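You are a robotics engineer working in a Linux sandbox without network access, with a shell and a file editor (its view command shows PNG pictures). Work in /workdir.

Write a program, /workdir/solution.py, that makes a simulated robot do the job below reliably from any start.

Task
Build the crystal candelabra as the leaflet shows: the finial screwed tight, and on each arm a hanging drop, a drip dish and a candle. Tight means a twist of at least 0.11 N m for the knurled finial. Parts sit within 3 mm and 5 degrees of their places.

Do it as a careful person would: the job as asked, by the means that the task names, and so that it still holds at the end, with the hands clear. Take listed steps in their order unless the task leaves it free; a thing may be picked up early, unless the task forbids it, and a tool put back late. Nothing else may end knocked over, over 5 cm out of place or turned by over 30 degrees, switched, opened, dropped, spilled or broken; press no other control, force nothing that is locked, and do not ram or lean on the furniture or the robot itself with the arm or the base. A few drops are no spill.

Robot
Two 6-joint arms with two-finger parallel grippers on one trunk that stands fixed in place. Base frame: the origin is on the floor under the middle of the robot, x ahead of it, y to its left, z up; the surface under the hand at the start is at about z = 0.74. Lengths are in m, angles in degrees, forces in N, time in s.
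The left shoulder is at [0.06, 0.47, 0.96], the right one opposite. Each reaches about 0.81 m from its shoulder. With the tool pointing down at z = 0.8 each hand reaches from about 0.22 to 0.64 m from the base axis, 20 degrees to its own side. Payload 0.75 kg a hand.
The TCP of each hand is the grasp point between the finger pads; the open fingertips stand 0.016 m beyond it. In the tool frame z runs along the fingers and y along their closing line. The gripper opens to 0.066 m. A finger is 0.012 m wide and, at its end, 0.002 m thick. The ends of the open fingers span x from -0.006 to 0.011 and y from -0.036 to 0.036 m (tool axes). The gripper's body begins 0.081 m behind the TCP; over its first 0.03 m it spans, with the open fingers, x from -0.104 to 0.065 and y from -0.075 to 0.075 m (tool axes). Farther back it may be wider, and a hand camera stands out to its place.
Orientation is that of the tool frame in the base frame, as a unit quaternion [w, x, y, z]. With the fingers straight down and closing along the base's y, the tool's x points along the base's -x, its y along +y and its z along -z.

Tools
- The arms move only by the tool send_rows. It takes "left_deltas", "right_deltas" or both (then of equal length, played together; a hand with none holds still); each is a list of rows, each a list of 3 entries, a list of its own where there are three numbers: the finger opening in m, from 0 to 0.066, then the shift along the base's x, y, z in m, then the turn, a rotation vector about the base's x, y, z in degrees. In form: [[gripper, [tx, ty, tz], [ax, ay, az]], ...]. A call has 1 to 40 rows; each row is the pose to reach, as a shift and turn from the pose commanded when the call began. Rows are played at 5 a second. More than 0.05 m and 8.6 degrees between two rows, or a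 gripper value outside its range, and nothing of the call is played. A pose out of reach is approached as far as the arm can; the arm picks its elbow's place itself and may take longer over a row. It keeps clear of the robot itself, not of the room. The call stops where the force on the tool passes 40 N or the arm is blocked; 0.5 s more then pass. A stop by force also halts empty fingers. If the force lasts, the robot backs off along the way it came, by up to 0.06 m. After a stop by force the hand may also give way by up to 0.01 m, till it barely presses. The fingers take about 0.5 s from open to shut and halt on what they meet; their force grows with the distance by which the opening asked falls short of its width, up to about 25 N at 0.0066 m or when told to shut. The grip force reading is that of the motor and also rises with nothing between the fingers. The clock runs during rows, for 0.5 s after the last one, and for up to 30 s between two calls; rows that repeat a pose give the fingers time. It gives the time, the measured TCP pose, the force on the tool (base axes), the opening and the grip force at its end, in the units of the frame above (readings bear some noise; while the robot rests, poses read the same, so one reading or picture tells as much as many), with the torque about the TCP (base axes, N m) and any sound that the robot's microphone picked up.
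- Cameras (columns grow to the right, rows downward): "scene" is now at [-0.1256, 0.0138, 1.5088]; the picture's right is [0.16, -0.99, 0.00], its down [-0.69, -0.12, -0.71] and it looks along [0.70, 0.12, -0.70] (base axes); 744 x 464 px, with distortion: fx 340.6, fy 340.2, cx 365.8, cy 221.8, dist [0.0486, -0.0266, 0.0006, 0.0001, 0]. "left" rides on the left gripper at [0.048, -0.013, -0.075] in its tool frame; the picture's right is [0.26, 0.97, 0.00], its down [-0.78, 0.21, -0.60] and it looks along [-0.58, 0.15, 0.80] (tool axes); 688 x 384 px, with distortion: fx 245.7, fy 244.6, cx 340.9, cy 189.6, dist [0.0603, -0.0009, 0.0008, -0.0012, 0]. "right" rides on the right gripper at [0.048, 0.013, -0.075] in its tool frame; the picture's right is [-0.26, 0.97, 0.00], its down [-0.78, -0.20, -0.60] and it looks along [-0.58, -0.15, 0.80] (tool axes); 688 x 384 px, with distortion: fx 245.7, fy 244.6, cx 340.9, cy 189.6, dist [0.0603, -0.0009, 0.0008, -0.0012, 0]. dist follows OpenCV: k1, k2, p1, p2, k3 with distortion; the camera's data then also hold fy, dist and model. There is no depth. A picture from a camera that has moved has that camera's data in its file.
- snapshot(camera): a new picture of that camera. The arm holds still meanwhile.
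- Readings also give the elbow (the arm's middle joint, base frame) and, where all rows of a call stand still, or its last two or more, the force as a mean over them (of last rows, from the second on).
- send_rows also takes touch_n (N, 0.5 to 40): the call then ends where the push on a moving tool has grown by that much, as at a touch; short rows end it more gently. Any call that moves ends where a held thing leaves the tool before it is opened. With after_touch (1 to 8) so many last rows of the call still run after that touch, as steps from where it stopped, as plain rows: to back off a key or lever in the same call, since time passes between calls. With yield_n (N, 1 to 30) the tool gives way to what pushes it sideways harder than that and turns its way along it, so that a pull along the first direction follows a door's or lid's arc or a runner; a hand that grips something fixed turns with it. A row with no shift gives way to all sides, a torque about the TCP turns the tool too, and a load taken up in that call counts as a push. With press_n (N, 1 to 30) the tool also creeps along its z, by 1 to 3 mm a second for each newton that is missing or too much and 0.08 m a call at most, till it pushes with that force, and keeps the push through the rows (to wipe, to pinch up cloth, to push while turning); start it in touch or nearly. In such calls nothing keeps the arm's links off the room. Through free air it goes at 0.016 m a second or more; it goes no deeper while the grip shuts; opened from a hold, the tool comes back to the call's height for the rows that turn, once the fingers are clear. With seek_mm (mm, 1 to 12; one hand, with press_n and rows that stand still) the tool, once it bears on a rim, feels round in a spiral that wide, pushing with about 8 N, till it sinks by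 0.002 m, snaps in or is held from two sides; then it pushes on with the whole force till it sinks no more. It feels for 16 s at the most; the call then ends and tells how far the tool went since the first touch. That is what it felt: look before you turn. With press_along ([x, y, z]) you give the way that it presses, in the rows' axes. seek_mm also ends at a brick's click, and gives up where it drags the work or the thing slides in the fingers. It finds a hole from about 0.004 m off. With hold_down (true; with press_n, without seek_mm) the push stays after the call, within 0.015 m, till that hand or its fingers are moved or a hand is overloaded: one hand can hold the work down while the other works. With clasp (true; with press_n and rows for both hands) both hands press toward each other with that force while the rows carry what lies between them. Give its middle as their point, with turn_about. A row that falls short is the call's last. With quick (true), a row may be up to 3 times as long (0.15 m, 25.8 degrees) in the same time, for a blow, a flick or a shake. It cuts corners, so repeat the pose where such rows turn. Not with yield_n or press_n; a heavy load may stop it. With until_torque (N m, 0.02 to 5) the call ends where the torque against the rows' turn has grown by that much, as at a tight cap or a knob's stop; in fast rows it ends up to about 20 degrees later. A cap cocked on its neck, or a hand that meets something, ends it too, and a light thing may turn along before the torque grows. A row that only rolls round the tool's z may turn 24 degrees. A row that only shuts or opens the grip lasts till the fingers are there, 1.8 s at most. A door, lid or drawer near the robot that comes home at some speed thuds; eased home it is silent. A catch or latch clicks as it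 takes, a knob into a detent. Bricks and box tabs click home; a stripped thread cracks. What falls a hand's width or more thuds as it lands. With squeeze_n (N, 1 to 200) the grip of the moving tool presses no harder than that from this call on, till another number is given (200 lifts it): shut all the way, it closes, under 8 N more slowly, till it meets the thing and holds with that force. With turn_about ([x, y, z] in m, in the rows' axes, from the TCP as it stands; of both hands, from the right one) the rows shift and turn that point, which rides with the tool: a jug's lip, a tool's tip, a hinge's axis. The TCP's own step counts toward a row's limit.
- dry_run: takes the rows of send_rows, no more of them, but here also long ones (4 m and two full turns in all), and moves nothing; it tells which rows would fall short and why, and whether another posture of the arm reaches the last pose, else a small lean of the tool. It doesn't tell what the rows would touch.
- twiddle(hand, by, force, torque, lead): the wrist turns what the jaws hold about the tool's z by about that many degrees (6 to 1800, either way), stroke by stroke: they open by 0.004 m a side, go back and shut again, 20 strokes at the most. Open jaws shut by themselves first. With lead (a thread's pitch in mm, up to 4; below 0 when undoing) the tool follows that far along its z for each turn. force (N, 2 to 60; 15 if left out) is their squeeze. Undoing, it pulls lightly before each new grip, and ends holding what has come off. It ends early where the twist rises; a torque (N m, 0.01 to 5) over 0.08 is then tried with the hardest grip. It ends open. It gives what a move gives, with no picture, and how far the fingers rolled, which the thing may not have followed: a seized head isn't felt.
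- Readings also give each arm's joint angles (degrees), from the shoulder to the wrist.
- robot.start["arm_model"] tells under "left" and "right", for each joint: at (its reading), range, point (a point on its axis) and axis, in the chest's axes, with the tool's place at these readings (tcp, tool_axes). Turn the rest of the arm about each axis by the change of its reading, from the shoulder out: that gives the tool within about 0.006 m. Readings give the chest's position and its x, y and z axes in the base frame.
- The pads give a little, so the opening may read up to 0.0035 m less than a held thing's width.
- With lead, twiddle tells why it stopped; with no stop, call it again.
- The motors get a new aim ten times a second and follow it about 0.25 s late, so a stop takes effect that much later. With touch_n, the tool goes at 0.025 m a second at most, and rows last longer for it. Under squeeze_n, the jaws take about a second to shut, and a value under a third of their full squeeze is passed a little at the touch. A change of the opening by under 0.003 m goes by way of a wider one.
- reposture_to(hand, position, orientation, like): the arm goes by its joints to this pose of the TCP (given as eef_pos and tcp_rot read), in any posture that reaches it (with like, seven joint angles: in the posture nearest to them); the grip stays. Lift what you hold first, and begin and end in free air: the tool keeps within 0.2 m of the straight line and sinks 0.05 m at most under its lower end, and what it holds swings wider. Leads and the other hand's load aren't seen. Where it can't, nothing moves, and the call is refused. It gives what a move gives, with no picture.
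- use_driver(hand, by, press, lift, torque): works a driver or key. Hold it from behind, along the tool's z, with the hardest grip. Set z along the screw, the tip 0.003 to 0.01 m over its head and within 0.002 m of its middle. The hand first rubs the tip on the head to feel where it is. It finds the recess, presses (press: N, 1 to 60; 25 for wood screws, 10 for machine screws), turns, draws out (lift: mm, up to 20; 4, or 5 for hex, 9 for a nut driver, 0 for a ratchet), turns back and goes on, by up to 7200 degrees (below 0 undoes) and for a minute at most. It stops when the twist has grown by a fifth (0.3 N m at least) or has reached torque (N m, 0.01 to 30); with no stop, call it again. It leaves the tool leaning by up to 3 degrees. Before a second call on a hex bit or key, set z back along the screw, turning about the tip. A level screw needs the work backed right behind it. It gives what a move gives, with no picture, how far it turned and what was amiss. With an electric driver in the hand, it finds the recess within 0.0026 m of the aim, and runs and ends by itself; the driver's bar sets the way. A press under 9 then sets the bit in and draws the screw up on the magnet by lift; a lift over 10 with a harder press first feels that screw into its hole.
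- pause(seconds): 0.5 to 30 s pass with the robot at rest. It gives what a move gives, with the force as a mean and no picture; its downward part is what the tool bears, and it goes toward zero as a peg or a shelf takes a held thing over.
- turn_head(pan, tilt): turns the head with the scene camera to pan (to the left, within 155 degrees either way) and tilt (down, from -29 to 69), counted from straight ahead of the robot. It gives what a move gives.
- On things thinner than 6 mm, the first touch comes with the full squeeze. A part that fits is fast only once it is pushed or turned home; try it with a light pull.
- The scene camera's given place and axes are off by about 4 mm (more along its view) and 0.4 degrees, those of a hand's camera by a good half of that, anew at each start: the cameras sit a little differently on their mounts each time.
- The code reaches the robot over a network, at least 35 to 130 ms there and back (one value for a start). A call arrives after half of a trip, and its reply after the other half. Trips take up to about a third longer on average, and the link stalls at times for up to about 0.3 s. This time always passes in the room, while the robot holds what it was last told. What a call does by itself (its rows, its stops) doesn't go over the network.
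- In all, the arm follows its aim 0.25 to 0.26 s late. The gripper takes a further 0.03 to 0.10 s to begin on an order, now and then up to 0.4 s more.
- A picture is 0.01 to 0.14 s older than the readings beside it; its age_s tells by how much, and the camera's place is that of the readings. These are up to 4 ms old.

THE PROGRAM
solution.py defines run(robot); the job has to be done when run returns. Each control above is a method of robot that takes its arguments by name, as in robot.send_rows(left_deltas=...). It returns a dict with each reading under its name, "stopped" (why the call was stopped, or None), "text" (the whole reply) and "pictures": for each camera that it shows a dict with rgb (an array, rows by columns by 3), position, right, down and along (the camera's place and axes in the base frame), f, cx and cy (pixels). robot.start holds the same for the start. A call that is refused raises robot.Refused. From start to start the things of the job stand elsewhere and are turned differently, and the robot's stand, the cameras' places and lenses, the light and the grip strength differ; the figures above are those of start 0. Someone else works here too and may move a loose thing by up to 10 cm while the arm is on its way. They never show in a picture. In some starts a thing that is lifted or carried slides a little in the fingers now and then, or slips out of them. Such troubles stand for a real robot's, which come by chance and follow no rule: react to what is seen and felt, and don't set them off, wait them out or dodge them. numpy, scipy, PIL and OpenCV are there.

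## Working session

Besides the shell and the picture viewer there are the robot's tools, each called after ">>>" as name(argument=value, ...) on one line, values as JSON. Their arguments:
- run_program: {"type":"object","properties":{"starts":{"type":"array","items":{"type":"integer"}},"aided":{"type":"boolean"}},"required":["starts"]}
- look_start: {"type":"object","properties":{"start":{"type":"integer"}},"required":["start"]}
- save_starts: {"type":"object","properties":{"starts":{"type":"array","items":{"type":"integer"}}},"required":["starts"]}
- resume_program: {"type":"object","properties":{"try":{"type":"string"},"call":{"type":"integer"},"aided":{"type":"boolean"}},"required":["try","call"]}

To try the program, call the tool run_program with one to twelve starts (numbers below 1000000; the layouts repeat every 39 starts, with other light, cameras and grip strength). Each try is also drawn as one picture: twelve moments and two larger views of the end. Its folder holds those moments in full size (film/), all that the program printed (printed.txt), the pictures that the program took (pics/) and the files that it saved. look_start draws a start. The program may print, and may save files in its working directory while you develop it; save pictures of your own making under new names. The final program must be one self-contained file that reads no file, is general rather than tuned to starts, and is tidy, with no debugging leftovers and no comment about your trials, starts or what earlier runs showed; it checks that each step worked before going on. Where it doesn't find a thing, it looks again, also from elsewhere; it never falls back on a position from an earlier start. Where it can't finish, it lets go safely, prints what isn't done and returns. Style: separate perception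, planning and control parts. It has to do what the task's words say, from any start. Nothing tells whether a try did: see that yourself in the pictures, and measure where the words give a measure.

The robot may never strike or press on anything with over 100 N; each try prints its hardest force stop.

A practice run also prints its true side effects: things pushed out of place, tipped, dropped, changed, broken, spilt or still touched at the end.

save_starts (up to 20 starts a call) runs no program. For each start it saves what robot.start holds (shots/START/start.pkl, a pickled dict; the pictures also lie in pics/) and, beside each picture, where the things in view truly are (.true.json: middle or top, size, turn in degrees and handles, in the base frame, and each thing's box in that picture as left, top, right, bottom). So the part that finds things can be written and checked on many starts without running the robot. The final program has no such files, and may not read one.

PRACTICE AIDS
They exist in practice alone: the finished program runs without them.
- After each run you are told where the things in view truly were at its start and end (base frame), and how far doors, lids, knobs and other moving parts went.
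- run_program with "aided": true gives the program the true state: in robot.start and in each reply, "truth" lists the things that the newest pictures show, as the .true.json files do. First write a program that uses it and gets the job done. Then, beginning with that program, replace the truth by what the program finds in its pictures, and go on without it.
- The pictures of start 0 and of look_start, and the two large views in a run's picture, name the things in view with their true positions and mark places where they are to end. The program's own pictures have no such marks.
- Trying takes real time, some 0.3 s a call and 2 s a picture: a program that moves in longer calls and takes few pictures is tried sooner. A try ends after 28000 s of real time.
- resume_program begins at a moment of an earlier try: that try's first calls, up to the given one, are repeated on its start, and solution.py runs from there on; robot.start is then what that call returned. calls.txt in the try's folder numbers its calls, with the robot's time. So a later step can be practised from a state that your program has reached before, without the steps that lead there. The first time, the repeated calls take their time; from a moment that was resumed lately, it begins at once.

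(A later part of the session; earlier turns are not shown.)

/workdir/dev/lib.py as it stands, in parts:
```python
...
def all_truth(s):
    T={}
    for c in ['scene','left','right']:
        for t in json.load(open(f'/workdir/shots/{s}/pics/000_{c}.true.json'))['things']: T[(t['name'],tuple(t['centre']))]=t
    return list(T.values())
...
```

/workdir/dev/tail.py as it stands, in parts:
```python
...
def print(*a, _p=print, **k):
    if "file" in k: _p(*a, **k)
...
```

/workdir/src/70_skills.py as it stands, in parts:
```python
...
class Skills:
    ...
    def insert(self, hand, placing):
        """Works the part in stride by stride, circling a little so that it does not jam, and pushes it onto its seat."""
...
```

```bash
cd /workdir; cat src/32_world.py
```

```text
# ======================================================================================================================
# Perception: one estimate of the arms' errors, the cameras' mounts and the places of all things
# ======================================================================================================================


def spread_of(shift, turn):
    """A 6 x 6 covariance from standard deviations in mm and degrees, each one value or three."""
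    return np.diag(np.r_[np.broadcast_to(shift, 3) * MM, np.radians(np.broadcast_to(turn, 3))] ** 2)


def turned_spread(spread, turn):
    both = np.kron(np.eye(2), turn)
    return both @ spread @ both.T


def lever(offset):
    """Carries a small shift and turn to a point at that offset."""
    return np.block([[np.eye(3), -skew(offset)], [np.zeros((3, 3)), np.eye(3)]])


@dataclass(eq=False)
class Body:
    """A thing or a camera, placed on its parent: another body, a limb, or the room if None."""
    kind: Kind
    local: np.ndarray
    parent: object = None
    slots: slice = None
    misses: int = 0  # pictures in a row that should have shown it there and did not

    @property
    def frame(self):
        return self.local if self.parent is None else self.parent.frame @ self.local

    @property
    def middle(self):
        return apply(self.frame, self.kind.mesh.middle)

    @property
    def root(self):
        return self.parent.root if isinstance(self.parent, Body) else self.parent or self

    def correct(self, error):
        self.local = nudged(self.local, error)

    def motion(self, point, size):
        """How the estimate's errors shift and turn this body, taken at a point: a 6 x size matrix."""
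        rows = np.zeros((6, size)) if self.parent is None else self.parent.motion(point, size)
        axes = np.eye(3) if self.parent is None else self.parent.frame[:3, :3]
        rows[:, self.slots] = lever(point - self.frame[:3, 3]) @ np.kron(np.eye(2), axes)
        return rows


class Limb:
    """An arm as it truly stands: its readings, the joints' zero errors, its base's shift and a little play."""
    PLAY = spread_of(0.5, 0.15)
    SPREAD = block_diag(np.diag(np.radians([1.0, 0.4, 0.5, 3.2, 1.8, 1.5]) ** 2), 0.005 ** 2 * np.eye(3), PLAY)

    def __init__(self, side, joints, opening):
        self.side, self.joints, self.opening = side, joints, opening
        self.zeros, self.base, self.play, self.slots = np.zeros(6), np.zeros(3), np.zeros(6), None

    @property
    def frame(self):
        return nudged(self.linkage(self.joints)[0], self.play)

    def linkage(self, joints):
        tools, elbows = linkage(self.side, joints + self.zeros)
        return shifted(tools, self.base), elbows + self.base

    def joints_for(self, tools):
        """The readings at which the tool is truly at these frames, and their room to the limits."""
        joints = joints_for(self.side, pose(tools[..., :3, 3] - self.base - self.play[:3],
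                                            rotation(-self.play[3:]) @ tools[..., :3, :3]))[0]
        return joints - self.zeros, np.minimum(joint_room(joints - self.zeros), joints[..., 2] - STRETCHED)

    def spheres(self, joints, opening):
        """The centres and radii of spheres over gripper and forearm, for an array of postures."""
        tools, elbows = self.linkage(joints)
        hand = hand_spheres(opening)
        centres = apply(tools, hand[:, :3])
        forearm = centres[..., -1:, :] + (elbows[..., None, :] - centres[..., -1:, :]) * np.linspace(0.13, 1, 7)[:, None]
        return np.concatenate([centres, forearm], axis=-2), np.r_[hand[:, 3], [0.04] * 7]

    def correct(self, error):
        self.zeros, self.base, self.play = self.zeros + np.degrees(error[:6]), self.base + error[6:9], self.play + error[9:]

    def motion(self, point, size):
        tools = self.linkage(self.joints + np.r_[np.zeros((1, 6)), 0.01 * np.eye(6)])[0]
        by_joint = np.array([difference(tool, tools[0]) for tool in tools[1:]]).T / np.radians(0.01)
        rows = np.zeros((6, size))
        rows[:, self.slots] = lever(point - tools[0, :3, 3]) @ np.c_[by_joint, np.eye(6)[:, :3], np.eye(6)]
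        return rows


def finger_mesh(opening, margin=0.0):
    """Both fingers in the tool frame; with a margin, also their knuckles."""
    def section(z):
        x0, x1, y0, y1 = np.array(finger_section(z * MM)) / MM + np.array([-1, 1, -0.4, 1]) * margin
        return [(x1, y1, z), (x0, y0 + 0.45 * (y1 - y0), z), (x0, y0, z), (x1, y0, z)]
    pieces = [skin([section(-55), section(14.2 + margin), np.mean(section(14.2 + margin), axis=0) + np.zeros((4, 3))], SHADE)]
    if margin:
        pieces.append(box((-20, 26), (4, 35), (-70, -35), SHADE))
    pieces = [(vertices + [0, opening / MM / 2, 0], faces, material) for vertices, faces, material in pieces]
    return Mesh(*pieces, *[(vertices * [1, -1, 1], faces[:, ::-1], material) for vertices, faces, material in pieces])


class World:
    """A Kalman filter over limbs, cameras and things, fed with model fits in pictures."""

    def __init__(self, postures):
        self.covariance = np.zeros((0, 0))
        self.nodes, self.bodies, self.cameras = [], [], {}
        self.limbs = {side: self.enrol(Limb(side, *postures[side]), Limb.SPREAD) for side in SIDES}

    def enrol(self, node, spread):
        node.slots = slice(len(self.covariance), len(self.covariance) + len(spread))
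        self.covariance = block_diag(self.covariance, spread)
        self.nodes.append(node)
        return node

    def mount_camera(self, name, local):
        spread = spread_of(4.5, 0.45) if name == "scene" else spread_of(2.0, 0.25)
        self.cameras[name] = self.enrol(Body(None, local, self.limbs.get(name)), spread)

    def add(self, kind, frame, spread):
        self.bodies.append(self.enrol(Body(kind, frame), spread))
        return self.bodies[-1]

    def remove(self, body):
        for child in [other for other in self.bodies if other.parent is body]:
            self.attach(child, None)
        self.bodies.remove(body)

    def all(self, *kinds):
        return [body for body in self.bodies if body.kind in kinds]

    def missing(self, kind):
        return kind.count - len(self.all(kind))

    def crowded(self, kind, frame):
        """Whether a part at this frame would be inside another part or the table."""
        points = apply(frame, kind.core)
        return points[:, 2].min() < TABLE - 0.005 or any(
            (body.kind.distance(apply(inverse(body.frame), points)) < 0.002).mean() > 0.15 for body in self.all(STAND, *PARTS))

    def floor(self, points):
        """The height of table or board under each point."""
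        on_board = [(np.abs(apply(inverse(board.frame), points)[..., :2]) < BOARD_HALF).all(-1)
                    for board in self.all(ARM_BOARD, CANDLE_BOARD)]
        return np.where(np.any(on_board, axis=0), BOARD_TOP, TABLE)

    def on_the_table(self, points):
        """Whether points are surely over the table: within the reach of both boards, front to back and side to side."""
        corners = [apply(board.frame, board.kind.mesh.vertices)[:, :2] for board in self.all(ARM_BOARD, CANDLE_BOARD)]
        low, high = np.array([each.min(0) for each in corners]), np.array([each.max(0) for each in corners])
        return ((points[..., :2] > (low[:, 0].max(), low[:, 1].min())) & (points[..., :2] < (high[:, 0].min(), high[:, 1].max()))).all(-1)

    def near_the_work(self, points):
        corners = np.concatenate([apply(body.frame, body.kind.mesh.vertices) for body in self.all(STAND, ARM_BOARD, CANDLE_BOARD)])
        return ((points > corners.min(0) - 0.24) & (points < corners.max(0) + 0.24)).all(-1)

    def relative_motion(self, node, reference, point):
        size = len(self.covariance)
        return node.motion(point, size) - (0 if reference is None else reference.motion(point, size))

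    def fuse(self, rows, information, pull, floor):
        shared = self.covariance @ rows.T
        gain = shared @ np.linalg.inv(np.eye(len(rows)) + information @ (rows @ shared + floor))
        error = gain @ pull
        self.covariance -= gain @ information @ shared.T
        self.covariance = (self.covariance + self.covariance.T) / 2
        for node in self.nodes:
            node.correct(error[node.slots])

    def loosen(self, body, spread):
        """The body may have moved on its parent by that much, in the room's axes and about its middle."""
        axes = np.eye(3) if body.parent is None else body.parent.frame[:3, :3]
        carry = lever(body.frame[:3, 3] - body.middle)
        self.covariance[body.slots, body.slots] += turned_spread(carry @ spread @ carry.T, axes.T)

    @staticmethod
    def play(body, pivot, spread):
        """The spread of a movement of the body, given at a pivot frame and in its axes, as loosen takes it."""
        carry = lever(body.middle - pivot[:3, 3])
        return carry @ turned_spread(spread, pivot[:3, :3]) @ carry.T

    def grip(self, limb, body, grasp):
        """The shutting fingers have drawn the gripped stretch into their middle plane, and now carry the body."""
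        self.attach(body, limb)
        self.loosen(body, self.play(body, limb.frame @ pose(PAD), spread_of([0.6, 2.5, 0.6], [3, 1.5, 2.5])))
        spot, closing = apply(body.frame @ grasp.frame, PAD), limb.frame[:3, 1]
        axis = body.frame[:3, :3] @ grasp.axis
        rows = block_diag(closing, np.cross(axis, closing)) @ self.relative_motion(body, limb, spot)
        information = np.diag([0.0004 ** -2, 0.02 ** -2])
        self.fuse(rows, information, information @ [closing @ (limb.frame[:3, 3] - spot), -closing @ axis], 0)

    def place(self, body, local, spread):
        """Forgets what was known of the body's place on its parent: it is now here, within a spread in its own axes."""
        body.local = local
        self.covariance[body.slots] = self.covariance[:, body.slots] = 0
        self.covariance[body.slots, body.slots] = turned_spread(spread, local[:3, :3])

    def attach(self, body, parent):
        """From now on the body moves with this parent."""
        frame, base = body.frame, np.eye(4) if parent is None else parent.frame
        change = np.eye(len(self.covariance))
        change[body.slots] = np.kron(np.eye(2), base[:3, :3].T) @ self.relative_motion(body, parent, frame[:3, 3])
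        self.covariance = change @ self.covariance @ change.T
        body.parent, body.local = parent, inverse(base) @ frame

    def set_postures(self, postures):
        """New readings; what was known of an arm's play fades with the way that it has gone."""
        for side, (joints, opening) in postures.items():
            limb = self.limbs[side]
            kept = np.exp(-np.abs(joints - limb.joints).max() / 30)
            play = slice(limb.slots.stop - 6, limb.slots.stop)
            self.covariance[play] *= kept
            self.covariance[:, play] *= kept
            self.covariance[play, play] += (1 - kept ** 2) * Limb.PLAY
            limb.joints, limb.opening, limb.play = joints, opening, kept * limb.play

    def postures(self):
        return {side: (limb.joints, limb.opening) for side, limb in self.limbs.items()}

    def view(self, picture, without=()):
        """The picture with the camera and the things where they are now believed to have been."""
        camera = self.cameras[picture.camera]
        solids = [(body, body.kind.mesh, body.frame) for body in self.bodies if body not in without]
        balls, frame = [], camera.local
        for side, (joints, opening) in picture.postures.items():
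            limb = self.limbs[side]
            tool = limb.frame if np.array_equal(joints, limb.joints) else limb.linkage(joints)[0]
            if camera.parent is limb:
                frame = tool @ camera.local
                solids.append((limb, finger_mesh(opening, 1.2), tool))
            else:
                balls.append(np.c_[limb.spheres(joints, opening)])
        return View(picture, frame, solids, np.concatenate(balls))

    def measure(self, view, body, slack=np.zeros((6, 6))):
        """Fits a body that may have moved by the slack, and learns from a sound fit. Returns the fit and whether it was."""
        camera = self.cameras[view.picture.camera]
        view.frame, view.to_camera = camera.frame, inverse(camera.frame)
        sight = body.middle - view.frame[:3, 3]
        floor = turned_spread(spread_of(length(sight) * np.array([0.8, 0.8, 2.5]), 0.012 / body.kind.mesh.radius),
                              aligning(Z, sight))
        rows = self.relative_motion(body, camera, body.middle)
        spread = rows @ self.covariance @ rows.T + 4 * floor
        fit = fit_model(body.kind, body.frame, spread + slack, [view], body)
        sound = (fit is not None and fit.support > 0.45 and fit.colour > 0.55 - 0.3 * ramp(fit.support, 0.68, 0.85)
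                 and fit.surprise < 30 and fit.points * fit.support > min(4 * fit.doubt, 40))
        if sound:
            if fit.step @ fit.information @ np.linalg.solve(np.eye(6) + spread @ fit.information, fit.step) > 12:
                self.loosen(body, slack)
            self.fuse(rows, fit.information, fit.pull, floor + np.diag((0.03 * fit.step) ** 2))
            view.screens[body] = view.facets(body.kind.mesh, body.frame)
        return fit, sound

    def observe(self, picture, slacks={}):
        """Learns from a fresh picture: from the things that show most first, and from those with a slack last."""
        view, seen = self.view(picture), {}
        shown = {body: len(view.outline(body.kind.mesh, body.frame, body, 1)) for body in self.bodies if body in view.screens
                 and (picture.camera == "scene" or length(body.middle - view.frame[:3, 3]) - body.kind.mesh.radius < 0.35)}
        for body in sorted(shown, key=lambda body: (body in slacks, -shown[body])):
            fit, sound = self.measure(view, body, slacks.get(body, np.zeros((6, 6))))
            if not sound and body in slacks:
                fit, sound = self.measure(view, body, 12 * slacks[body])
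            if sound:
                body.misses, seen[body] = 0, fit
            elif fit is not None and fit.points > 25 and fit.support * fit.colour < 0.3:
                body.misses += 1
        return seen

    def observe_fingers(self, picture):
        """The fingers' outline tells where the camera sits on its hand."""
        camera = self.cameras[picture.camera]
        fingers = Kind("fingers", finger_mesh(camera.parent.opening), round=False)
        knuckles = [(None, Mesh(box((-20, 26), (-80, 80), (-70, -33), SHADE)), camera.parent.frame)]
        rows = self.relative_motion(camera.parent, camera, apply(camera.parent.frame, fingers.mesh.middle))
        floor = spread_of(0.4, 0.2)
        fit = fit_model(fingers, camera.parent.frame, rows @ self.covariance @ rows.T + floor,
                        [View(picture, camera.frame, knuckles)], fingers)
        if fit is not None and fit.support > 0.35:
            self.fuse(rows, fit.information, fit.pull, floor)
        return fit
```

View /workdir/runs/022_start2/film.png

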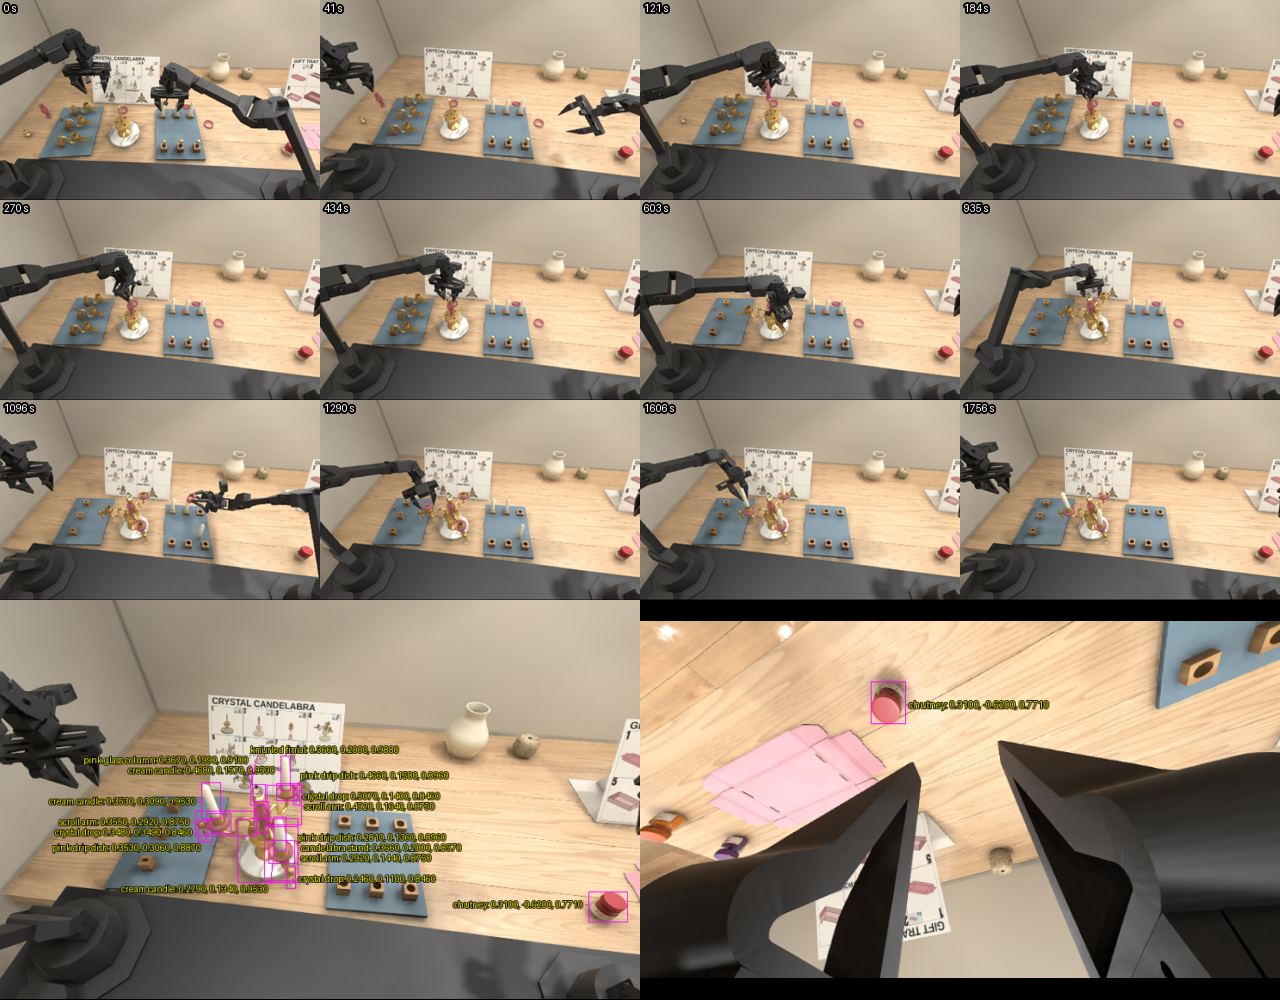

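```bash
cd /workdir; export OMP_NUM_THREADS=1 OPENBLAS_NUM_THREADS=1; python dev/fin.py 022 2>&1 | cut -c1-260 | head -60; grep -E "^\[(4[5-9][0-9]|5[0-9][0-9])\]" runs/022_start2/log.txt | grep -E "WATCH|>|SETB|seated|came" | cut -c1-150 | head -90
```

```text
022_start13  colu ([0,1,-1],0) fini ([0,0,-8],0)  arm ([0,0,-3],2,0) ([2,0,-3],2,0) ([1,-1,-3],2,0) drop ([-1,-1,-5],2) ([0,2,-6],2) ([0,1,-5],2) dish ([0,0,-3],2) ([3,1,-3],2) ([2,-1,-3],2) cand ([4,0,-4],2) ([4,1,-4],2) ([4,-2,-4],2)
022_start14  colu ([-1,-1,-1],0) fini ([-2,3,4],2)  arm  drop  dish  cand 
022_start16  colu ([-1,1,-1],0) fini ([0,0,-8],0)  arm ([1,0,-3],2,0) ([2,0,-3],2,0) ([1,0,-3],2,0) drop ([0,1,-6],2) ([2,-1,-6],2) ([-1,-2,-5],2) dish ([2,0,-3],2) ([1,0,-3],2) ([2,-1,-3],2) cand ([4,0,-4],2) ([4,-1,-4],2) ([4,0,-4],2)
022_start19  colu ([1,0,-1],0) fini ([0,0,-8],0)  arm ([2,1,-2],2,0) ([0,0,-2],2,0) ([0,1,-2],2,0) drop ([-1,0,-5],2) ([-1,0,-5],2) dish  cand 
022_start2  colu ([0,1,-1],0) fini ([0,0,-8],0)  arm ([1,0,-3],2,0) ([2,0,-3],2,0) ([1,0,-3],2,0) drop ([0,0,-6],2) ([3,0,-6],2) ([0,0,-6],2) dish ([0,0,-3],2) ([2,0,-3],2) ([1,-1,3],173) cand ([3,0,-4],2) ([4,0,-4],2) ([4,0,-4],2)
022_start25  colu ([-1,1,-1],0) fini ([0,0,-8],0)  arm ([1,1,-2],2,0) ([2,1,-2],2,0) ([1,0,-2],2,0) drop ([-2,1,-5],2) ([-1,1,-5],2) dish  cand 
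022_start26  colu ([-1,-1,-1],0) fini   arm  drop  dish  cand 
022_start3  colu ([-1,0,-1],0) fini ([0,0,-8],0)  arm ([1,1,-2],2,0) ([1,0,-2],2,0) ([0,0,-2],2,0) drop ([4,0,-6],2) ([1,0,-5],2) dish  cand 
022_start33  colu ([-1,-1,-1],0) fini ([0,0,-8],0)  arm ([1,1,-3],2,0) ([2,1,-3],2,0) ([1,1,-2],3,1) drop ([1,1,-6],2) ([1,1,-6],2) ([-1,2,-5],3) dish ([0,2,-3],2) ([3,2,-3],2) ([1,2,-3],3) cand ([4,1,-4],2) ([4,1,-4],2) ([3,3,-4],3)
022_start4  colu ([1,0,-1],0) fini ([0,0,-8],0)  arm ([1,1,-3],2,1) ([1,0,-3],2,0) ([1,1,-2],2,0) drop ([0,1,-6],2) ([1,0,-6],2) ([0,2,-5],2) dish ([2,1,-3],2) ([2,0,-3],2) ([1,0,-3],2) cand ([4,3,-4],2) ([4,1,-4],2) ([3,-1,-4],2)
022_start6  colu ([0,0,-1],0) fini ([0,0,-8],0)  arm ([1,0,-2],2,0) ([0,1,-2],2,0) ([1,1,-2],2,0) drop  dish  cand 
022_start9  colu ([-1,-1,-1],0) fini ([0,0,-8],0)  arm  drop  dish  cand 
[452]   grip 0.0 -> 54.5 32.7
[454] > pass_on right <left c0.7 w54 h0.0 lean15 tool52 at[0.454, -0.092, 0.938]>  cpu89
[458] > close_in left dish23 <left c0.7 w54 h0.0 lean15 tool51 at[0.455, -0.091, 0.94]> cpu90
[466]   grip 0.0 -> 54.8 33.1
[468]   grip 66.0 -> 65.9 0.0
[472] > put left <left c0.2 w54 h0.0 lean15 tool16 at[0.354, 0.305, 0.91]> cpu92
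[474]   WATCH dish23 UNSEEN offset [-2.4, -3.3, 39.2] depth -13.3 tilt [-0.0, 0.1, 0.0]
[476]   WATCH dish23 UNSEEN offset [-2.0, -1.6, 31.3] depth -5.4 tilt [-0.4, 0.4, 0.0]
[479]   WATCH dish23 UNSEEN offset [-0.3, -1.0, 27.2] depth -1.3 tilt [-0.5, 0.1, 0.0]
[480]   came along True
[482]   WATCH dish23 UNSEEN offset [-1.5, -0.7, 32.1] depth -6.2 tilt [-0.4, 0.5, 0.0]
[484]   WATCH dish23 UNSEEN offset [-0.8, 0.2, 27.4] depth -1.5 tilt [-0.4, 0.2, 0.0]
[485]   came along True
[487]   WATCH dish23 UNSEEN offset [0.9, -0.4, 31.2] depth -5.3 tilt [-0.4, 0.4, 0.0]
[489]   WATCH dish23 UNSEEN offset [0.0, 1.1, 26.8] depth -0.9 tilt [-0.4, 0.3, 0.0]
[490]   came along True
[492]   WATCH dish23 UNSEEN offset [-0.3, 0.1, 32.1] depth -6.2 tilt [-0.3, 0.5, 0.0]
[494]   WATCH dish23 UNSEEN offset [-0.8, -0.1, 26.6] depth -0.7 tilt [-0.6, 0.4, 0.0]
[495]   came along True
[497]   WATCH dish23 UNSEEN offset [-1.1, 0.0, 31.5] depth -5.6 tilt [-0.3, 0.4, 0.0]
[499]   WATCH dish23 UNSEEN offset [0.1, -0.9, 27.5] depth -1.6 tilt [-0.4, 0.2, 0.0]
[500]   came along True
[500] SETBACK the dish does not find its opening
[501] > put left <left c0.7 w54 h0.0 lean15 tool17 at[0.354, 0.305, 0.909]> cpu100
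[503]   WATCH dish23 UNSEEN offset [-0.5, -1.2, 40.1] depth -14.2 tilt [-0.4, 0.2, 0.0]
[505]   WATCH dish23 UNSEEN offset [-2.1, -0.9, 30.6] depth -4.7 tilt [-0.2, 0.3, 0.0]
[508]   WATCH dish23 UNSEEN offset [0.5, -0.3, 25.9] depth -0.0 tilt [-0.0, 0.1, 0.0]
[509]   came along True
[511]   WATCH dish23 UNSEEN offset [0.2, 0.4, 30.1] depth -4.2 tilt [0.1, 0.4, 0.0]
[513]   WATCH dish23 UNSEEN offset [-0.3, 0.1, 25.1] depth 0.8 tilt [-0.1, -0.1, 0.0]
[514]   came along True
[516]   WATCH dish23 UNSEEN offset [0.4, 0.4, 30.0] depth -4.1 tilt [0.1, 0.2, 0.0]
[518]   WATCH dish23 UNSEEN offset [-0.1, 0.6, 24.3] depth 1.6 tilt [-0.1, -0.1, 0.0]
[519]   came along True
[521]   WATCH dish23 UNSEEN offset [0.2, 0.7, 29.5] depth -3.6 tilt [-0.0, 0.2, 0.0]
[523]   WATCH dish23 UNSEEN offset [-0.1, -0.4, 25.4] depth 0.5 tilt [-0.1, 0.1, 0.0]
[524]   came along True
[526]   WATCH dish23 UNSEEN offset [-1.5, -1.0, 29.8] depth -3.9 tilt [-0.2, 0.3, 0.0]
[528]   WATCH dish23 UNSEEN offset [-0.6, 1.5, 26.0] depth -0.1 tilt [-0.0, -0.0, 0.0]
[529]   came along True
[529] SETBACK the dish does not find its opening
[530] > put left <left c1.2 w54 h0.0 lean15 tool17 at[0.354, 0.305, 0.909]> cpu105
[532]   WATCH dish23 UNSEEN offset [-0.2, -0.1, 38.3] depth -12.4 tilt [-0.2, 0.2, 0.0]
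[534]   WATCH dish23 UNSEEN offset [0.1, 0.9, 30.0] depth -4.1 tilt [-0.1, 0.0, 0.0]
[536]   WATCH dish23 UNSEEN offset [-0.1, -0.5, 24.9] depth 1.0 tilt [-0.0, -0.1, 0.0]
[537]   came along True
[539]   WATCH dish23 UNSEEN offset [-0.4, -0.3, 29.7] depth -3.8 tilt [-0.0, 0.2, 0.0]
[541]   WATCH dish23 UNSEEN offset [0.1, 0.9, 25.1] depth 0.8 tilt [0.2, 0.0, 0.0]
[542]   came along True
[544]   WATCH dish23 UNSEEN offset [-1.1, 1.0, 30.3] depth -4.4 tilt [0.0, 0.3, 0.0]
[546]   WATCH dish23 UNSEEN offset [0.7, 0.8, 24.4] depth 1.5 tilt [0.2, -0.0, 0.0]
[547]   came along True
[549]   WATCH dish23 UNSEEN offset [0.8, 0.1, 30.2] depth -4.3 tilt [-0.0, 0.2, 0.0]
[551]   WATCH dish23 UNSEEN offset [1.0, 0.1, 23.6] depth 2.3 tilt [0.1, -0.0, 0.0]
[551] > insert left dish23 cpu109
[553]   WATCH dish23 UNSEEN offset [0.2, -0.3, -0.2] depth 26.1 tilt [0.2, -0.2, 0.0]
[553] > leave left dish23 cpu109
[555]   grip 66.0 -> 66.1 0.0
[557]   seated? dish23 [3.3, -2.9, -6.7] lean 1.8 misses 0 False
[557] > confirm dish23 cpu109
[557] > inspect     dish23 cpu109
[561]   seated? dish23 [4.6, 1.1, -8.1] lean 2.0 misses 0 False
[561] > mend dish23 cpu110
[562] > close_in left dish23 <left c1.2 w54 h0.0 lean0 tool1 at[0.356, 0.308, 0.9]> cpu110
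[568]   grip 0.0 -> 53.4 33.0
[569]   WATCH dish23  offset [-0.1, -0.4, -14.9] depth 40.8 tilt [-6.2, 3.5, 0.0]
[569] > insert left dish23 cpu111
[571]   WATCH dish23 UNSEEN offset [0.3, 0.5, -1.3] depth 27.2 tilt [0.1, 0.1, 0.0]
[571] > leave left dish23 cpu112
[573]   grip 66.0 -> 66.0 0.2
[575]   seated? dish23 [0.6, 0.2, -14.3] lean 0.9 misses 0 False
[575] > confirm dish23 cpu112
[575] > inspect     dish23 cpu112
[579]   seated? dish23 [0.5, -0.0, -14.9] lean 1.8 misses 0 False
[579] > mend dish23 cpu113
[580] > close_in left dish23 <left c1.2 w54 h0.0 lean0 tool4 at[0.359, 0.305, 0.893]> cpu113
[585]   grip 0.0 -> 52.9 33.0
[586]   WATCH dish23  offset [0.3, -0.9, -15.2] depth 41.1 tilt [-6.3, 4.7, 0.0]
[586] > insert left dish23 cpu114
[588]   WATCH dish23 UNSEEN offset [0.3, 1.0, -0.1] depth 26.0 tilt [-0.1, 0.1, 0.0]
[588] > leave left dish23 cpu115
[590]   grip 66.0 -> 65.9 0.0
[592]   seated? dish23 [0.0, -0.3, -14.3] lean 0.9 misses 0 False
[592] > confirm dish23 cpu115
[592] > inspect     dish23 cpu115
[596]   seated? dish23 [-0.1, -0.6, -15.5] lean 1.8 misses 0 False
[596] > take ['cand17', 'cand18', 'cand19']  cpu116
[597] > close_in left cand17 <left c0.8 w20 h0.0 lean30 tool30 at[0.492, -0.003, 0.823]> cpu119
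```

```bash
cd /workdir; export OMP_NUM_THREADS=1 OPENBLAS_NUM_THREADS=1; grep -E "dish23" runs/022_start2/log.txt | grep -E "found|>" | head -5 | cut -c1-160; grep -E "^\[(43[5-9]|4[4-7][0-9])\]" runs/022_start2/log.txt | cut -c1-170 | head -50; python - <<'E'
import sys; sys.path.insert(0,'dev')
from lib import *
from collections import Counter
print(sorted(Counter(round(t['tilt']) for s in range(39) for t in all_truth(s) if 'dish' in t['name']).items()))
print([(t['centre'],t['tilt']) for t in all_truth(2) if 'dish' in t['name']])
E
sed -n 1,250p src/20_models.py
```

```text
[25]   found dish23 [0.574, -0.149, 0.76] tilt153 s0.78 c1.00 n83
[383] > take ['dish21', 'dish22', 'dish23']  cpu70
[404] > take ['dish21', 'dish23']  cpu73
[445] > take ['dish23']  cpu86
[447] > close_in right dish23 <right c4.4 w54 h0.0 lean150 tool7 at[0.571, -0.15, 0.765]> cpu88
[435]   grip 0.0 -> 18.3 32.4
[436]   slide err [0.7, -1.5, -2.6] 0.6deg F [7.5, 3.6, -0.6]
[437]   look right CB8:85 dish23:64 stan10:100 cand19:83(3.9,2)
[437] checkpoint
[437] > set_down right cpu84
[439]   slide err [0.4, 2.0, 1.7] 0.6deg F [1.5, 1.3, -0.8]
[440]   look right CB8:72 cand17:80 cand19:85(0.8,1)
[441]   slide err [0.4, 0.3, 0.9] 0.5deg F [-1.8, -5.7, -1.9]
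[443]   grip 36.3 -> 36.4 0.1
[444]   slide err [0.1, -1.1, -2.4] 0.3deg F [-0.3, -1.3, -2.6]
[445]   look right CB8:83 cand17:91 cand19:92(1.9,1)
[445] checkpoint
[445] > take ['dish23']  cpu86
[447] > close_in right dish23 <right c4.4 w54 h0.0 lean150 tool7 at[0.571, -0.15, 0.765]> cpu88
[448]   look right CB8:73 cand18:98 cand19:71 dish23:71(2.0,1)
[449]   slide err [0.5, 0.3, 0.6] 0.3deg F [5.2, 4.8, -0.2]
[450]   look right CB8:69 cand18:90 dish23:67(2.1,1)
[451]   slide err [0.2, -0.7, -0.5] 0.1deg F [13.7, 8.8, -2.1]
[452]   grip 0.0 -> 54.5 32.7
[453]   slide err [-0.4, -0.6, -3.6] 0.3deg F [17.5, 11.2, -2.1]
[454]   look right CB8:68(1.1,0) cand19:63 cand18:100 dish23:60(1.3,3)
[454] checkpoint
[454] > pass_on right <left c0.7 w54 h0.0 lean15 tool52 at[0.454, -0.092, 0.938]>  cpu89
[457]   look right !cand18:48/c100/s2/n29 dish23:64(0.1,2)
[458] > close_in left dish23 <left c0.7 w54 h0.0 lean15 tool51 at[0.455, -0.091, 0.94]> cpu90
[459]   look left CB8:99 cand17:95 cand18:86 !dish23:43/c88/s2/n224 !dish23:43/c87/s0/n225
[460]   slide err [-3.0, -2.7, -2.0] 0.3deg F [8.6, -8.5, 1.4]
[461]   slide err [-1.0, -2.1, -0.3] 0.3deg F [-5.3, 6.4, -2.1]
[462]   look left CB8:91(1.0,0) cand18:100 cand17:100(1.2,0) !dish23:43/c85/s3/n226 !dish23:40/c85/s1/n226
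[463]   slide err [-0.3, -1.2, 0.8] 0.2deg F [1.4, -3.2, -1.0]
[464]   slide err [-1.4, -0.7, -1.4] 0.2deg F [-8.5, 9.7, -2.5]
[465]   slide err [-0.3, -1.0, 2.1] 0.1deg F [2.0, -1.4, 0.4]
[466]   grip 0.0 -> 54.8 33.1
[468]   grip 66.0 -> 65.9 0.0
[469]   slide err [0.2, -0.0, -0.6] 0.4deg F [-0.3, 1.3, -3.3]
[470]   look left CB8:97 cand18:98 cand17:100 !dish23:40/c90/s2/n230 !dish23:41/c91/s0/n229
[472] checkpoint
[472] > put left <left c0.2 w54 h0.0 lean15 tool16 at[0.354, 0.305, 0.91]> cpu92
[474]   look left arm12:88 arm13:82 stan10:78 arm11:84 dish22:61 CB8:89 dish21:89 AB9:100 drop16:97 colu20:89 !dish23:39/c92/s2/n230 !dish23:38/c91/s0/n229
[474]   WATCH dish23 UNSEEN offset [-2.4, -3.3, 39.2] depth -13.3 tilt [-0.0, 0.1, 0.0]
[475]   slide err [1.5, -1.6, 1.5] 0.6deg F [-3.1, 1.7, -2.9]
[476]   look left arm12:90 arm13:82 stan10:78 arm11:83 CB8:78 dish22:68 dish21:86 AB9:100 drop16:100 colu20:78 !dish23:42/c92/s2/n230 !dish23:39/c91/s0/n230
[476]   WATCH dish23 UNSEEN offset [-2.0, -1.6, 31.3] depth -5.4 tilt [-0.4, 0.4, 0.0]
[477]   slide err [1.3, -1.0, 1.4] 0.5deg F [-3.9, 1.9, -4.4]
[478]   press err [0.9, -0.1, 1.3] 0.4deg F [-9.8, 2.7, -1.5]
[479]   look left arm12:87 stan10:80 CB8:77 arm11:81 dish22:74 dish21:92 AB9:100 drop16:96 !dish23:41/c92/s2/n230 !dish23:41/c91/s0/n230 arm13:85
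[479]   WATCH dish23 UNSEEN offset [-0.3, -1.0, 27.2] depth -1.3 tilt [-0.5, 0.1, 0.0]
[(0, 93), (11, 3), (12, 4), (16, 2), (17, 1), (19, 1), (24, 2), (25, 1), (26, 2), (27, 2), (30, 1), (31, 1), (33, 1), (36, 2), (38, 1)]
[([0.536, 0.242, 0.747], 0), ([0.451, -0.265, 0.747], 0), ([0.574, -0.147, 0.755], 25)]


# ======================================================================================================================
# Models of the parts
# ======================================================================================================================

TABLE = 0.74
BOARD_TOP, BOARD_HALF = TABLE + 0.014, np.array([0.12, 0.16])
FOOT = 0.08  # the radius of the stand's marble foot
LEAFLET_HALF, LEAFLET_HEIGHT, LEAFLET_LEAN = 0.212, 0.303, 30
BRASS, PINK, BLUE, OAK, CREAM, MARBLE, GLASS, SHADE = range(8)
PAD = np.array([0.0035, 0, 0.008])  # where a gripped spot lies in the tool frame
WIDE_OPEN = 0.066


@dataclass
class Grasp:
    frame: np.ndarray  # the tool in the part's frame
    width: float
    cost: float = 0.0
    axis: np.ndarray = None  # the way in which the gripped stretch runs, in the part's frame
    handicap: float = 0.0  # a further cost for putting the part in, where it may twist in the fingers
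    spare: float = 0.018  # by how much the fingers open beyond its width

    @property
    def opening(self):
        return min(self.width + self.spare, WIDE_OPEN)


def grasps_at(spot, width, leans, cost=0.0, axis=Z, turns=(0,), pad=PAD, handicap=0.0):
    """Grasps across a stretch of a part; a lean of 0 comes down its axis and a turn of 0 closes along y."""
    found = []
    for lean, turn, roll in itertools.product(leans, turns, (0, 180)):
        tool = aligning(Z, axis) @ about(Z, turn) @ about(Y, 180 - lean) @ about(Z, roll)
        found.append(Grasp(pose(np.array(spot) * MM - tool @ pad, tool), width * MM, cost, unit(axis), handicap))
    return found


@dataclass(eq=False)
class Kind:
    name: str
    mesh: Mesh
    round: bool = True
    count: int = 1
    lying: float = 90  # the tilt of a round part that has fallen over
    holds: list = field(default_factory=list)

    @property
    def material(self):
        return self.mesh.material[0]

    @cached_property
    def grasps(self):
        """The holds in which only the pads touch the part."""
        def gap(grasp, opening, back):
            spheres = hand_spheres(opening)
            return (self.distance(apply(grasp.frame, spheres[:, :3] - back * Z)) - spheres[:, 3]).min()
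        return [grasp for grasp in self.holds if gap(grasp, grasp.width, 0) > -0.0025
                and min(gap(grasp, grasp.opening, back) for back in (0, 0.012, 0.025, 0.04)) > 0.002]

    @cached_property
    def costs(self):
        return np.array([grasp.cost for grasp in self.grasps])

    @property
    def spins(self):
        """The turns that leave the part looking the same."""
        return pose(turn=turns_about(2, np.arange(0, 360 if self.round else 1, 15)))

    @cached_property
    def holding_hands(self):
        """The middles of the gripper's spheres in each grasp."""
        return np.array([apply(grasp.frame, hand_spheres(grasp.width + 0.01)[:, :3]) for grasp in self.grasps])

    @cache
    def partners(self, index):
        """Which grasps leave room for the other hand to take the part over with this one."""
        grasp = self.grasps[index]
        spheres = hand_spheres(grasp.opening)
        return np.any([sphere_gaps(self.holding_hands, spheres[:, 3], centres, spheres[:, 3]) > 0.005
                       for centres in apply(self.spins[::2] @ grasp.frame, spheres[:, :3])], axis=0)

    @cached_property
    def core(self):
        """Points just inside the part, where it has its main colour."""
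        points, materials, normals = self.surface
        points = (points - 0.0015 * normals)[materials == self.material]
        points = points[np.unique(np.floor(points / 0.008), axis=0, return_index=True)[1]]
        return points[::1 + len(points) // 90]

    @cached_property
    def resting_turns(self):
        """Ways in which the part may lie about."""
        if not self.round:
            return Rotation.random(2500, random_state=0).as_matrix()
        tilts = turns_about(0, np.array([0, 15, 30, 180] if self.lying == 180 else [0, self.lying, 180]))
        headings = turns_about(2, np.arange(0, 360, 20))
        return (headings[:, None, None] @ tilts[:, None] @ headings[::3]).reshape(-1, 3, 3)

    @cached_property
    def steady_turns(self):
        """Ways to set the part down, and what speaks against each."""
        headings = turns_about(2, np.arange(0, 360, 20))
        if not self.round:
            sides = (headings[:, None] @ turns_about(0, np.array([-90, 90]))).reshape(-1, 3, 3)
            return sides, np.zeros(len(sides))
        upright = headings if self.mesh.vertices[self.mesh.vertices[:, 2] < MM, 0].max() > 0.01 else headings[:0]
        fallen = (headings[:, None] @ about(X, self.lying) @ headings[::2]).reshape(-1, 3, 3)
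        return np.r_[upright, fallen], np.r_[np.zeros(len(upright)), np.full(len(fallen), 4)]

    @property
    def wobble(self):
        """How much a search may turn the part about the room's axes, in radians."""
        return [0.15] * 3 if not self.round or self.lying == 180 else [0, 0, 0.25]

    @cached_property
    def surface(self):
        """Points strewn densely over the surface, with the material and the normal at each."""
        corners = self.mesh.vertices[self.mesh.faces]
        area = np.linalg.norm(np.cross(corners[:, 1] - corners[:, 0], corners[:, 2] - corners[:, 0]), axis=1) / 2
        random = np.random.default_rng(0)
        faces = random.choice(len(area), int(2.5 * area.sum() / self.cell ** 2), p=area / area.sum())
        points = np.einsum("nk,nki->ni", random.dirichlet(np.ones(3), len(faces)), corners[faces])
        return points, self.mesh.material[faces], self.mesh.normals[faces]

    @property
    def cell(self):
        return 0.0015 if self.mesh.radius < 0.1 else 0.003

    @cached_property
    def shell(self):
        """A few surface points that stand for the part where it moves."""
        points = self.surface[0]
        return points[np.unique(np.floor(points / 0.011), axis=0, return_index=True)[1]]

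    @cached_property
    def distances(self):
        points = self.surface[0]
        corner = points.min(0) - 0.012
        cells = tuple(np.rint((points - corner) / self.cell).astype(int).T)
        nearest = np.full(np.rint((points.max(0) + 0.012 - corner) / self.cell).astype(int) + 1, -1, np.int32)
        nearest[cells] = np.arange(len(points))
        hits = nearest[tuple(ndimage.distance_transform_edt(nearest < 0, return_distances=False, return_indices=True))]
        centres = np.moveaxis(np.indices(nearest.shape, np.float32), 0, -1) * self.cell + corner.astype(np.float32)
        gap = np.linalg.norm(centres - points.astype(np.float32)[hits], axis=-1)
        return corner, np.where(ndimage.binary_fill_holes(nearest >= 0) & (nearest < 0), -gap, gap)

    def distance(self, points):
        """The distance from the part to points in its frame; an underestimate far away."""
        corner, grid = self.distances
        place = (points - corner) / self.cell
        inside = np.clip(place, 0, np.array(grid.shape) - 1)
        near = grid[tuple(np.moveaxis(np.rint(inside).astype(int), -1, 0))]
        beyond = np.linalg.norm(place - inside, axis=-1) * self.cell
        return np.where(beyond > 0, np.hypot(near, beyond), near)


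def fork():
    outline = [(81, -10), (138.2, -10), (138.2, -2.7), (121.7, -2.7), (121.7, 2.7), (138.2, 2.7), (138.2, 10), (81, 10)]
    vertices, faces, _ = skin([[(x, y, z) for x, y in outline] for z in (17.4, 20.3)], BRASS)
    lid = np.array([(0, 1, 2), (0, 2, 3), (0, 3, 4), (0, 4, 7), (4, 5, 6), (4, 6, 7)])
    return vertices, np.r_[faces, lid[:, ::-1], lid + 8], BRASS


def board(*blocks):
    return Mesh(box((-120, 120), (-160, 160), (0, 14), BLUE),
                *[box((x - half, x + half), (y - half, y + half), (13, top), OAK) for x, y, half, top in blocks])


LEANS = range(0, 181, 15)
SIDEWAYS = range(30, 151, 15)
ALL_ROUND = range(0, 360, 30)

STAND = Kind("stand", Mesh(
    lathe([(0, 0), (80, 0), (80, 22.7), (74.9, 26.2), (0, 26.2)], MARBLE, sides=48),
    lathe([(33.4, 25), (33.4, 29.9), (10.9, 47.3), (8.9, 54.9), (15.6, 67), (9, 79.8), (12.2, 85.7), (33.7, 90.8),
           (39.8, 97.1), (39.8, 119), (0, 119)], BRASS, sides=36),
    lathe([(3.7, 118), (3.7, 235), (0, 235)], BRASS, sides=12),
    *[slab([(7.1, 4, 118.5), (7.1, 4, 119.05), (0, 0, 119.05)], SHADE, (26, 0, 0), turn) for turn in (0, 120, 240)]),
    round=False, holds=grasps_at((0, 0, 55), 27, range(55, 81, 5), turns=range(0, 360, 15), pad=PAD - 0.004 * Z)
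    + grasps_at((0, 0, 67), 31, range(55, 81, 5), turns=range(0, 360, 15), pad=PAD - 0.004 * Z))
COLUMN = Kind("column", Mesh(
    lathe([(4.6, 0), (12.8, 0), (13.8, 5.1), (9, 14.8), (9.2, 31.5), (16.5, 57.6), (16.5, 71.1), (9.4, 92), (11.9, 105),
           (4.6, 105), (4.6, 0)], PINK)),
    holds=grasps_at((0, 0, 64), 33, LEANS) + grasps_at((0, 0, 23), 18, range(60, 121, 15), 1.0))
SCREWING = grasps_at((0, 0, 9.5), 27.5, [0], pad=0.007 * Z)[0]  # along the axis, so that the wrist's roll turns the finial
FINIAL = Kind("finial", Mesh(
    lathe([(0, 0), (12, 0), (14, 2.2), (14, 15.8), (7.8, 19.7), (0, 19.7)], BRASS),
    lathe([(7.8, 19.7), (11.5, 25.5), (14, 32.2), (10.5, 39.5), (0, 50)], GLASS, sides=12)),
    holds=[SCREWING] + grasps_at((0, 0, 9.5), 27.5, LEANS[1:], 0.4) + grasps_at((0, 0, 32), 27, SIDEWAYS, 3.0))
ARM = Kind("arm", Mesh(
    box((-7.1, 7.1), (-3.3, 3.3), (-19, 0), BRASS),
    box((-6.7, 6.7), (-5.8, 5.8), (0, 19), BRASS),
    tube([(0, 18), (0.3, 34.2), (5.5, 42.1), (18.6, 44.1), (29.7, 41), (35.5, 33.2), (40.7, -1.9), (45.5, -8.8),
          (53.3, -12.5), (68, -12.4), (76.1, -7.5), (80, 0.1), (80.2, 24.6)], 4.8, BRASS),
    lathe([(0, 23.6), (6, 23.6), (19, 32.8), (19, 35.5), (14.5, 35.5), (13.5, 61.4), (11.2, 61.4), (11.2, 39.3),
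           (0, 39.3)], BRASS, (80.2, 0, 0)),
    fork()), round=False, count=3,
    holds=grasps_at((80.2, 0, 48), 28, range(0, 136, 15), 0.3, turns=(90, 270))
    + grasps_at((80.2, 0, 48), 28, range(0, 136, 15), 0.3, turns=(60, 120, 240, 300), handicap=1.6)
    + grasps_at((80.2, 0, 48), 28, range(0, 136, 15), 0.5, turns=(0, 30, 150, 180, 210, 330), handicap=5)
    + grasps_at((37, 0, 24), 9.6, range(0, 136, 15), 1.0, axis=(-0.15, 0, 1), turns=ALL_ROUND, handicap=5)
    + grasps_at((14, 0, 44), 9.6, range(0, 91, 15), 1.0, turns=(0, 180), handicap=6)
    + grasps_at((0, 0, 12), 11.6, range(0, 136, 15), 0.6, turns=(0, 90, 180, 270), handicap=1))
DROP = Kind("drop", Mesh(
    lathe([(0, 65.1), (2.1, 65.1), (7.4, 66.9), (7.4, 78), (5.6, 80), (0, 80)], BRASS, sides=16),
    lathe([(1.4, 47), (1.4, 66)], BRASS, sides=10),
    lathe([(0, 0), (9, 14), (9, 30), (3, 48), (0, 48)], GLASS, sides=12)), count=3,
    holds=grasps_at((0, 0, 73), 14.8, range(0, 136, 15), pad=PAD + 0.002 * Z) + grasps_at((0, 0, 24), 18, range(60, 181, 15), 1.0))
DISH = Kind("dish", Mesh(
    lathe([(14.8, 0), (19, 0), (26.8, 5.1), (27.5, 14), (25.5, 14), (24.4, 7.8), (14.8, 2.8), (14.8, 0)], PINK, sides=32)),
    count=3, lying=180, holds=grasps_at((0, 0, 10), 54.5, LEANS))
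CANDLE = Kind("candle", Mesh(lathe([(0, 0), (10.8, 0), (9.2, 112.9), (3, 121.9), (0, 121.9)], CREAM)), count=3,
              holds=grasps_at((0, 0, 95), 19, range(0, 121, 15), 0.3) + grasps_at((0, 0, 60), 20, SIDEWAYS)
              + grasps_at((0, 0, 25), 21, range(60, 181, 15), 0.5))
ARM_BOARD = Kind("arm board", board(*[(-30, y, 13.9, 48.7) for y in (-100, 0, 100)]), round=False)
CANDLE_BOARD = Kind("candle board", board(*[(x, -110, 15.9, 48.7) for x in (-80, 0, 80)],
                                          *[(x, 100, 17.2, 34.7) for x in (-80, 0, 80)]), round=False)

PARTS = (COLUMN, FINIAL, ARM, DROP, DISH, CANDLE)
HOLDERS = {ARM: [pose((-0.03, y, 0.0487), about(Y, 3)) for y in (-0.1, 0, 0.1)],
           DROP: [pose((x, -0.11, 0.014)) for x in (-0.08, 0, 0.08)],
           CANDLE: [pose((x, 0.1, 0.014)) for x in (-0.08, 0, 0.08)]}

# Where the parts belong: column, finial and arms in the stand's frame, the others in their arm's.
SOCKETS = [pose(turn=about(Z, turn)) @ pose((0.026, 0, 0.1174)) for turn in (0, 120, 240)]
SEATS = {COLUMN: pose((0, 0, 0.119)), FINIAL: pose((0, 0, 0.2316)), DROP: pose((0.1242, 0, -0.045)),
         DISH: pose((0.0802, 0, 0.0355)), CANDLE: pose((0.0802, 0, 0.0388))}
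DROOP = pose(turn=about(Y, 2.2))  # how an arm comes to rest in its socket
# Offsets from the seat: where the part first meets its counterpart, and where its straight way in ends.
WAYS_IN = {kind: np.array(way) * MM for kind, way in {
    COLUMN: [(0, 0, 116), (0, 0, 0)], FINIAL: [(0, 0, 3.4), (0, 0, 0)], ARM: [(0, 0, 19.8), (0, 0, 0)],
    DROP: [(15.4, 0, 7.5), (0, 0, 7.5)], DISH: [(0, 0, 25.9), (0, 0, 0)], CANDLE: [(0, 0, 22.6), (0, 0, 0)]}.items()}
WAITING = 0.012  # how far before its counterpart a part is held for a last look
THREAD, PITCH = 0.0076, 0.00125  # how far the finial goes down its thread from there, in all and per turn
TIPS = {kind: np.zeros(3) for kind in PARTS} | {ARM: -0.019 * Z, DROP: 0.058 * Z}  # what meets the counterpart first


def finished(stand):
    """The kinds and frames of all parts of the finished candelabra, with its stand at this frame."""
    arms = stand @ np.array(SOCKETS)
    return ([(STAND, stand), (COLUMN, stand @ SEATS[COLUMN]), (FINIAL, stand @ SEATS[FINIAL])] + [(ARM, arm) for arm in arms]
            + [(kind, arm @ SEATS[kind]) for kind in (DROP, DISH, CANDLE) for arm in arms])


def way_in(kind):
    first, last = WAYS_IN[kind]
    return unit(last - first)
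```

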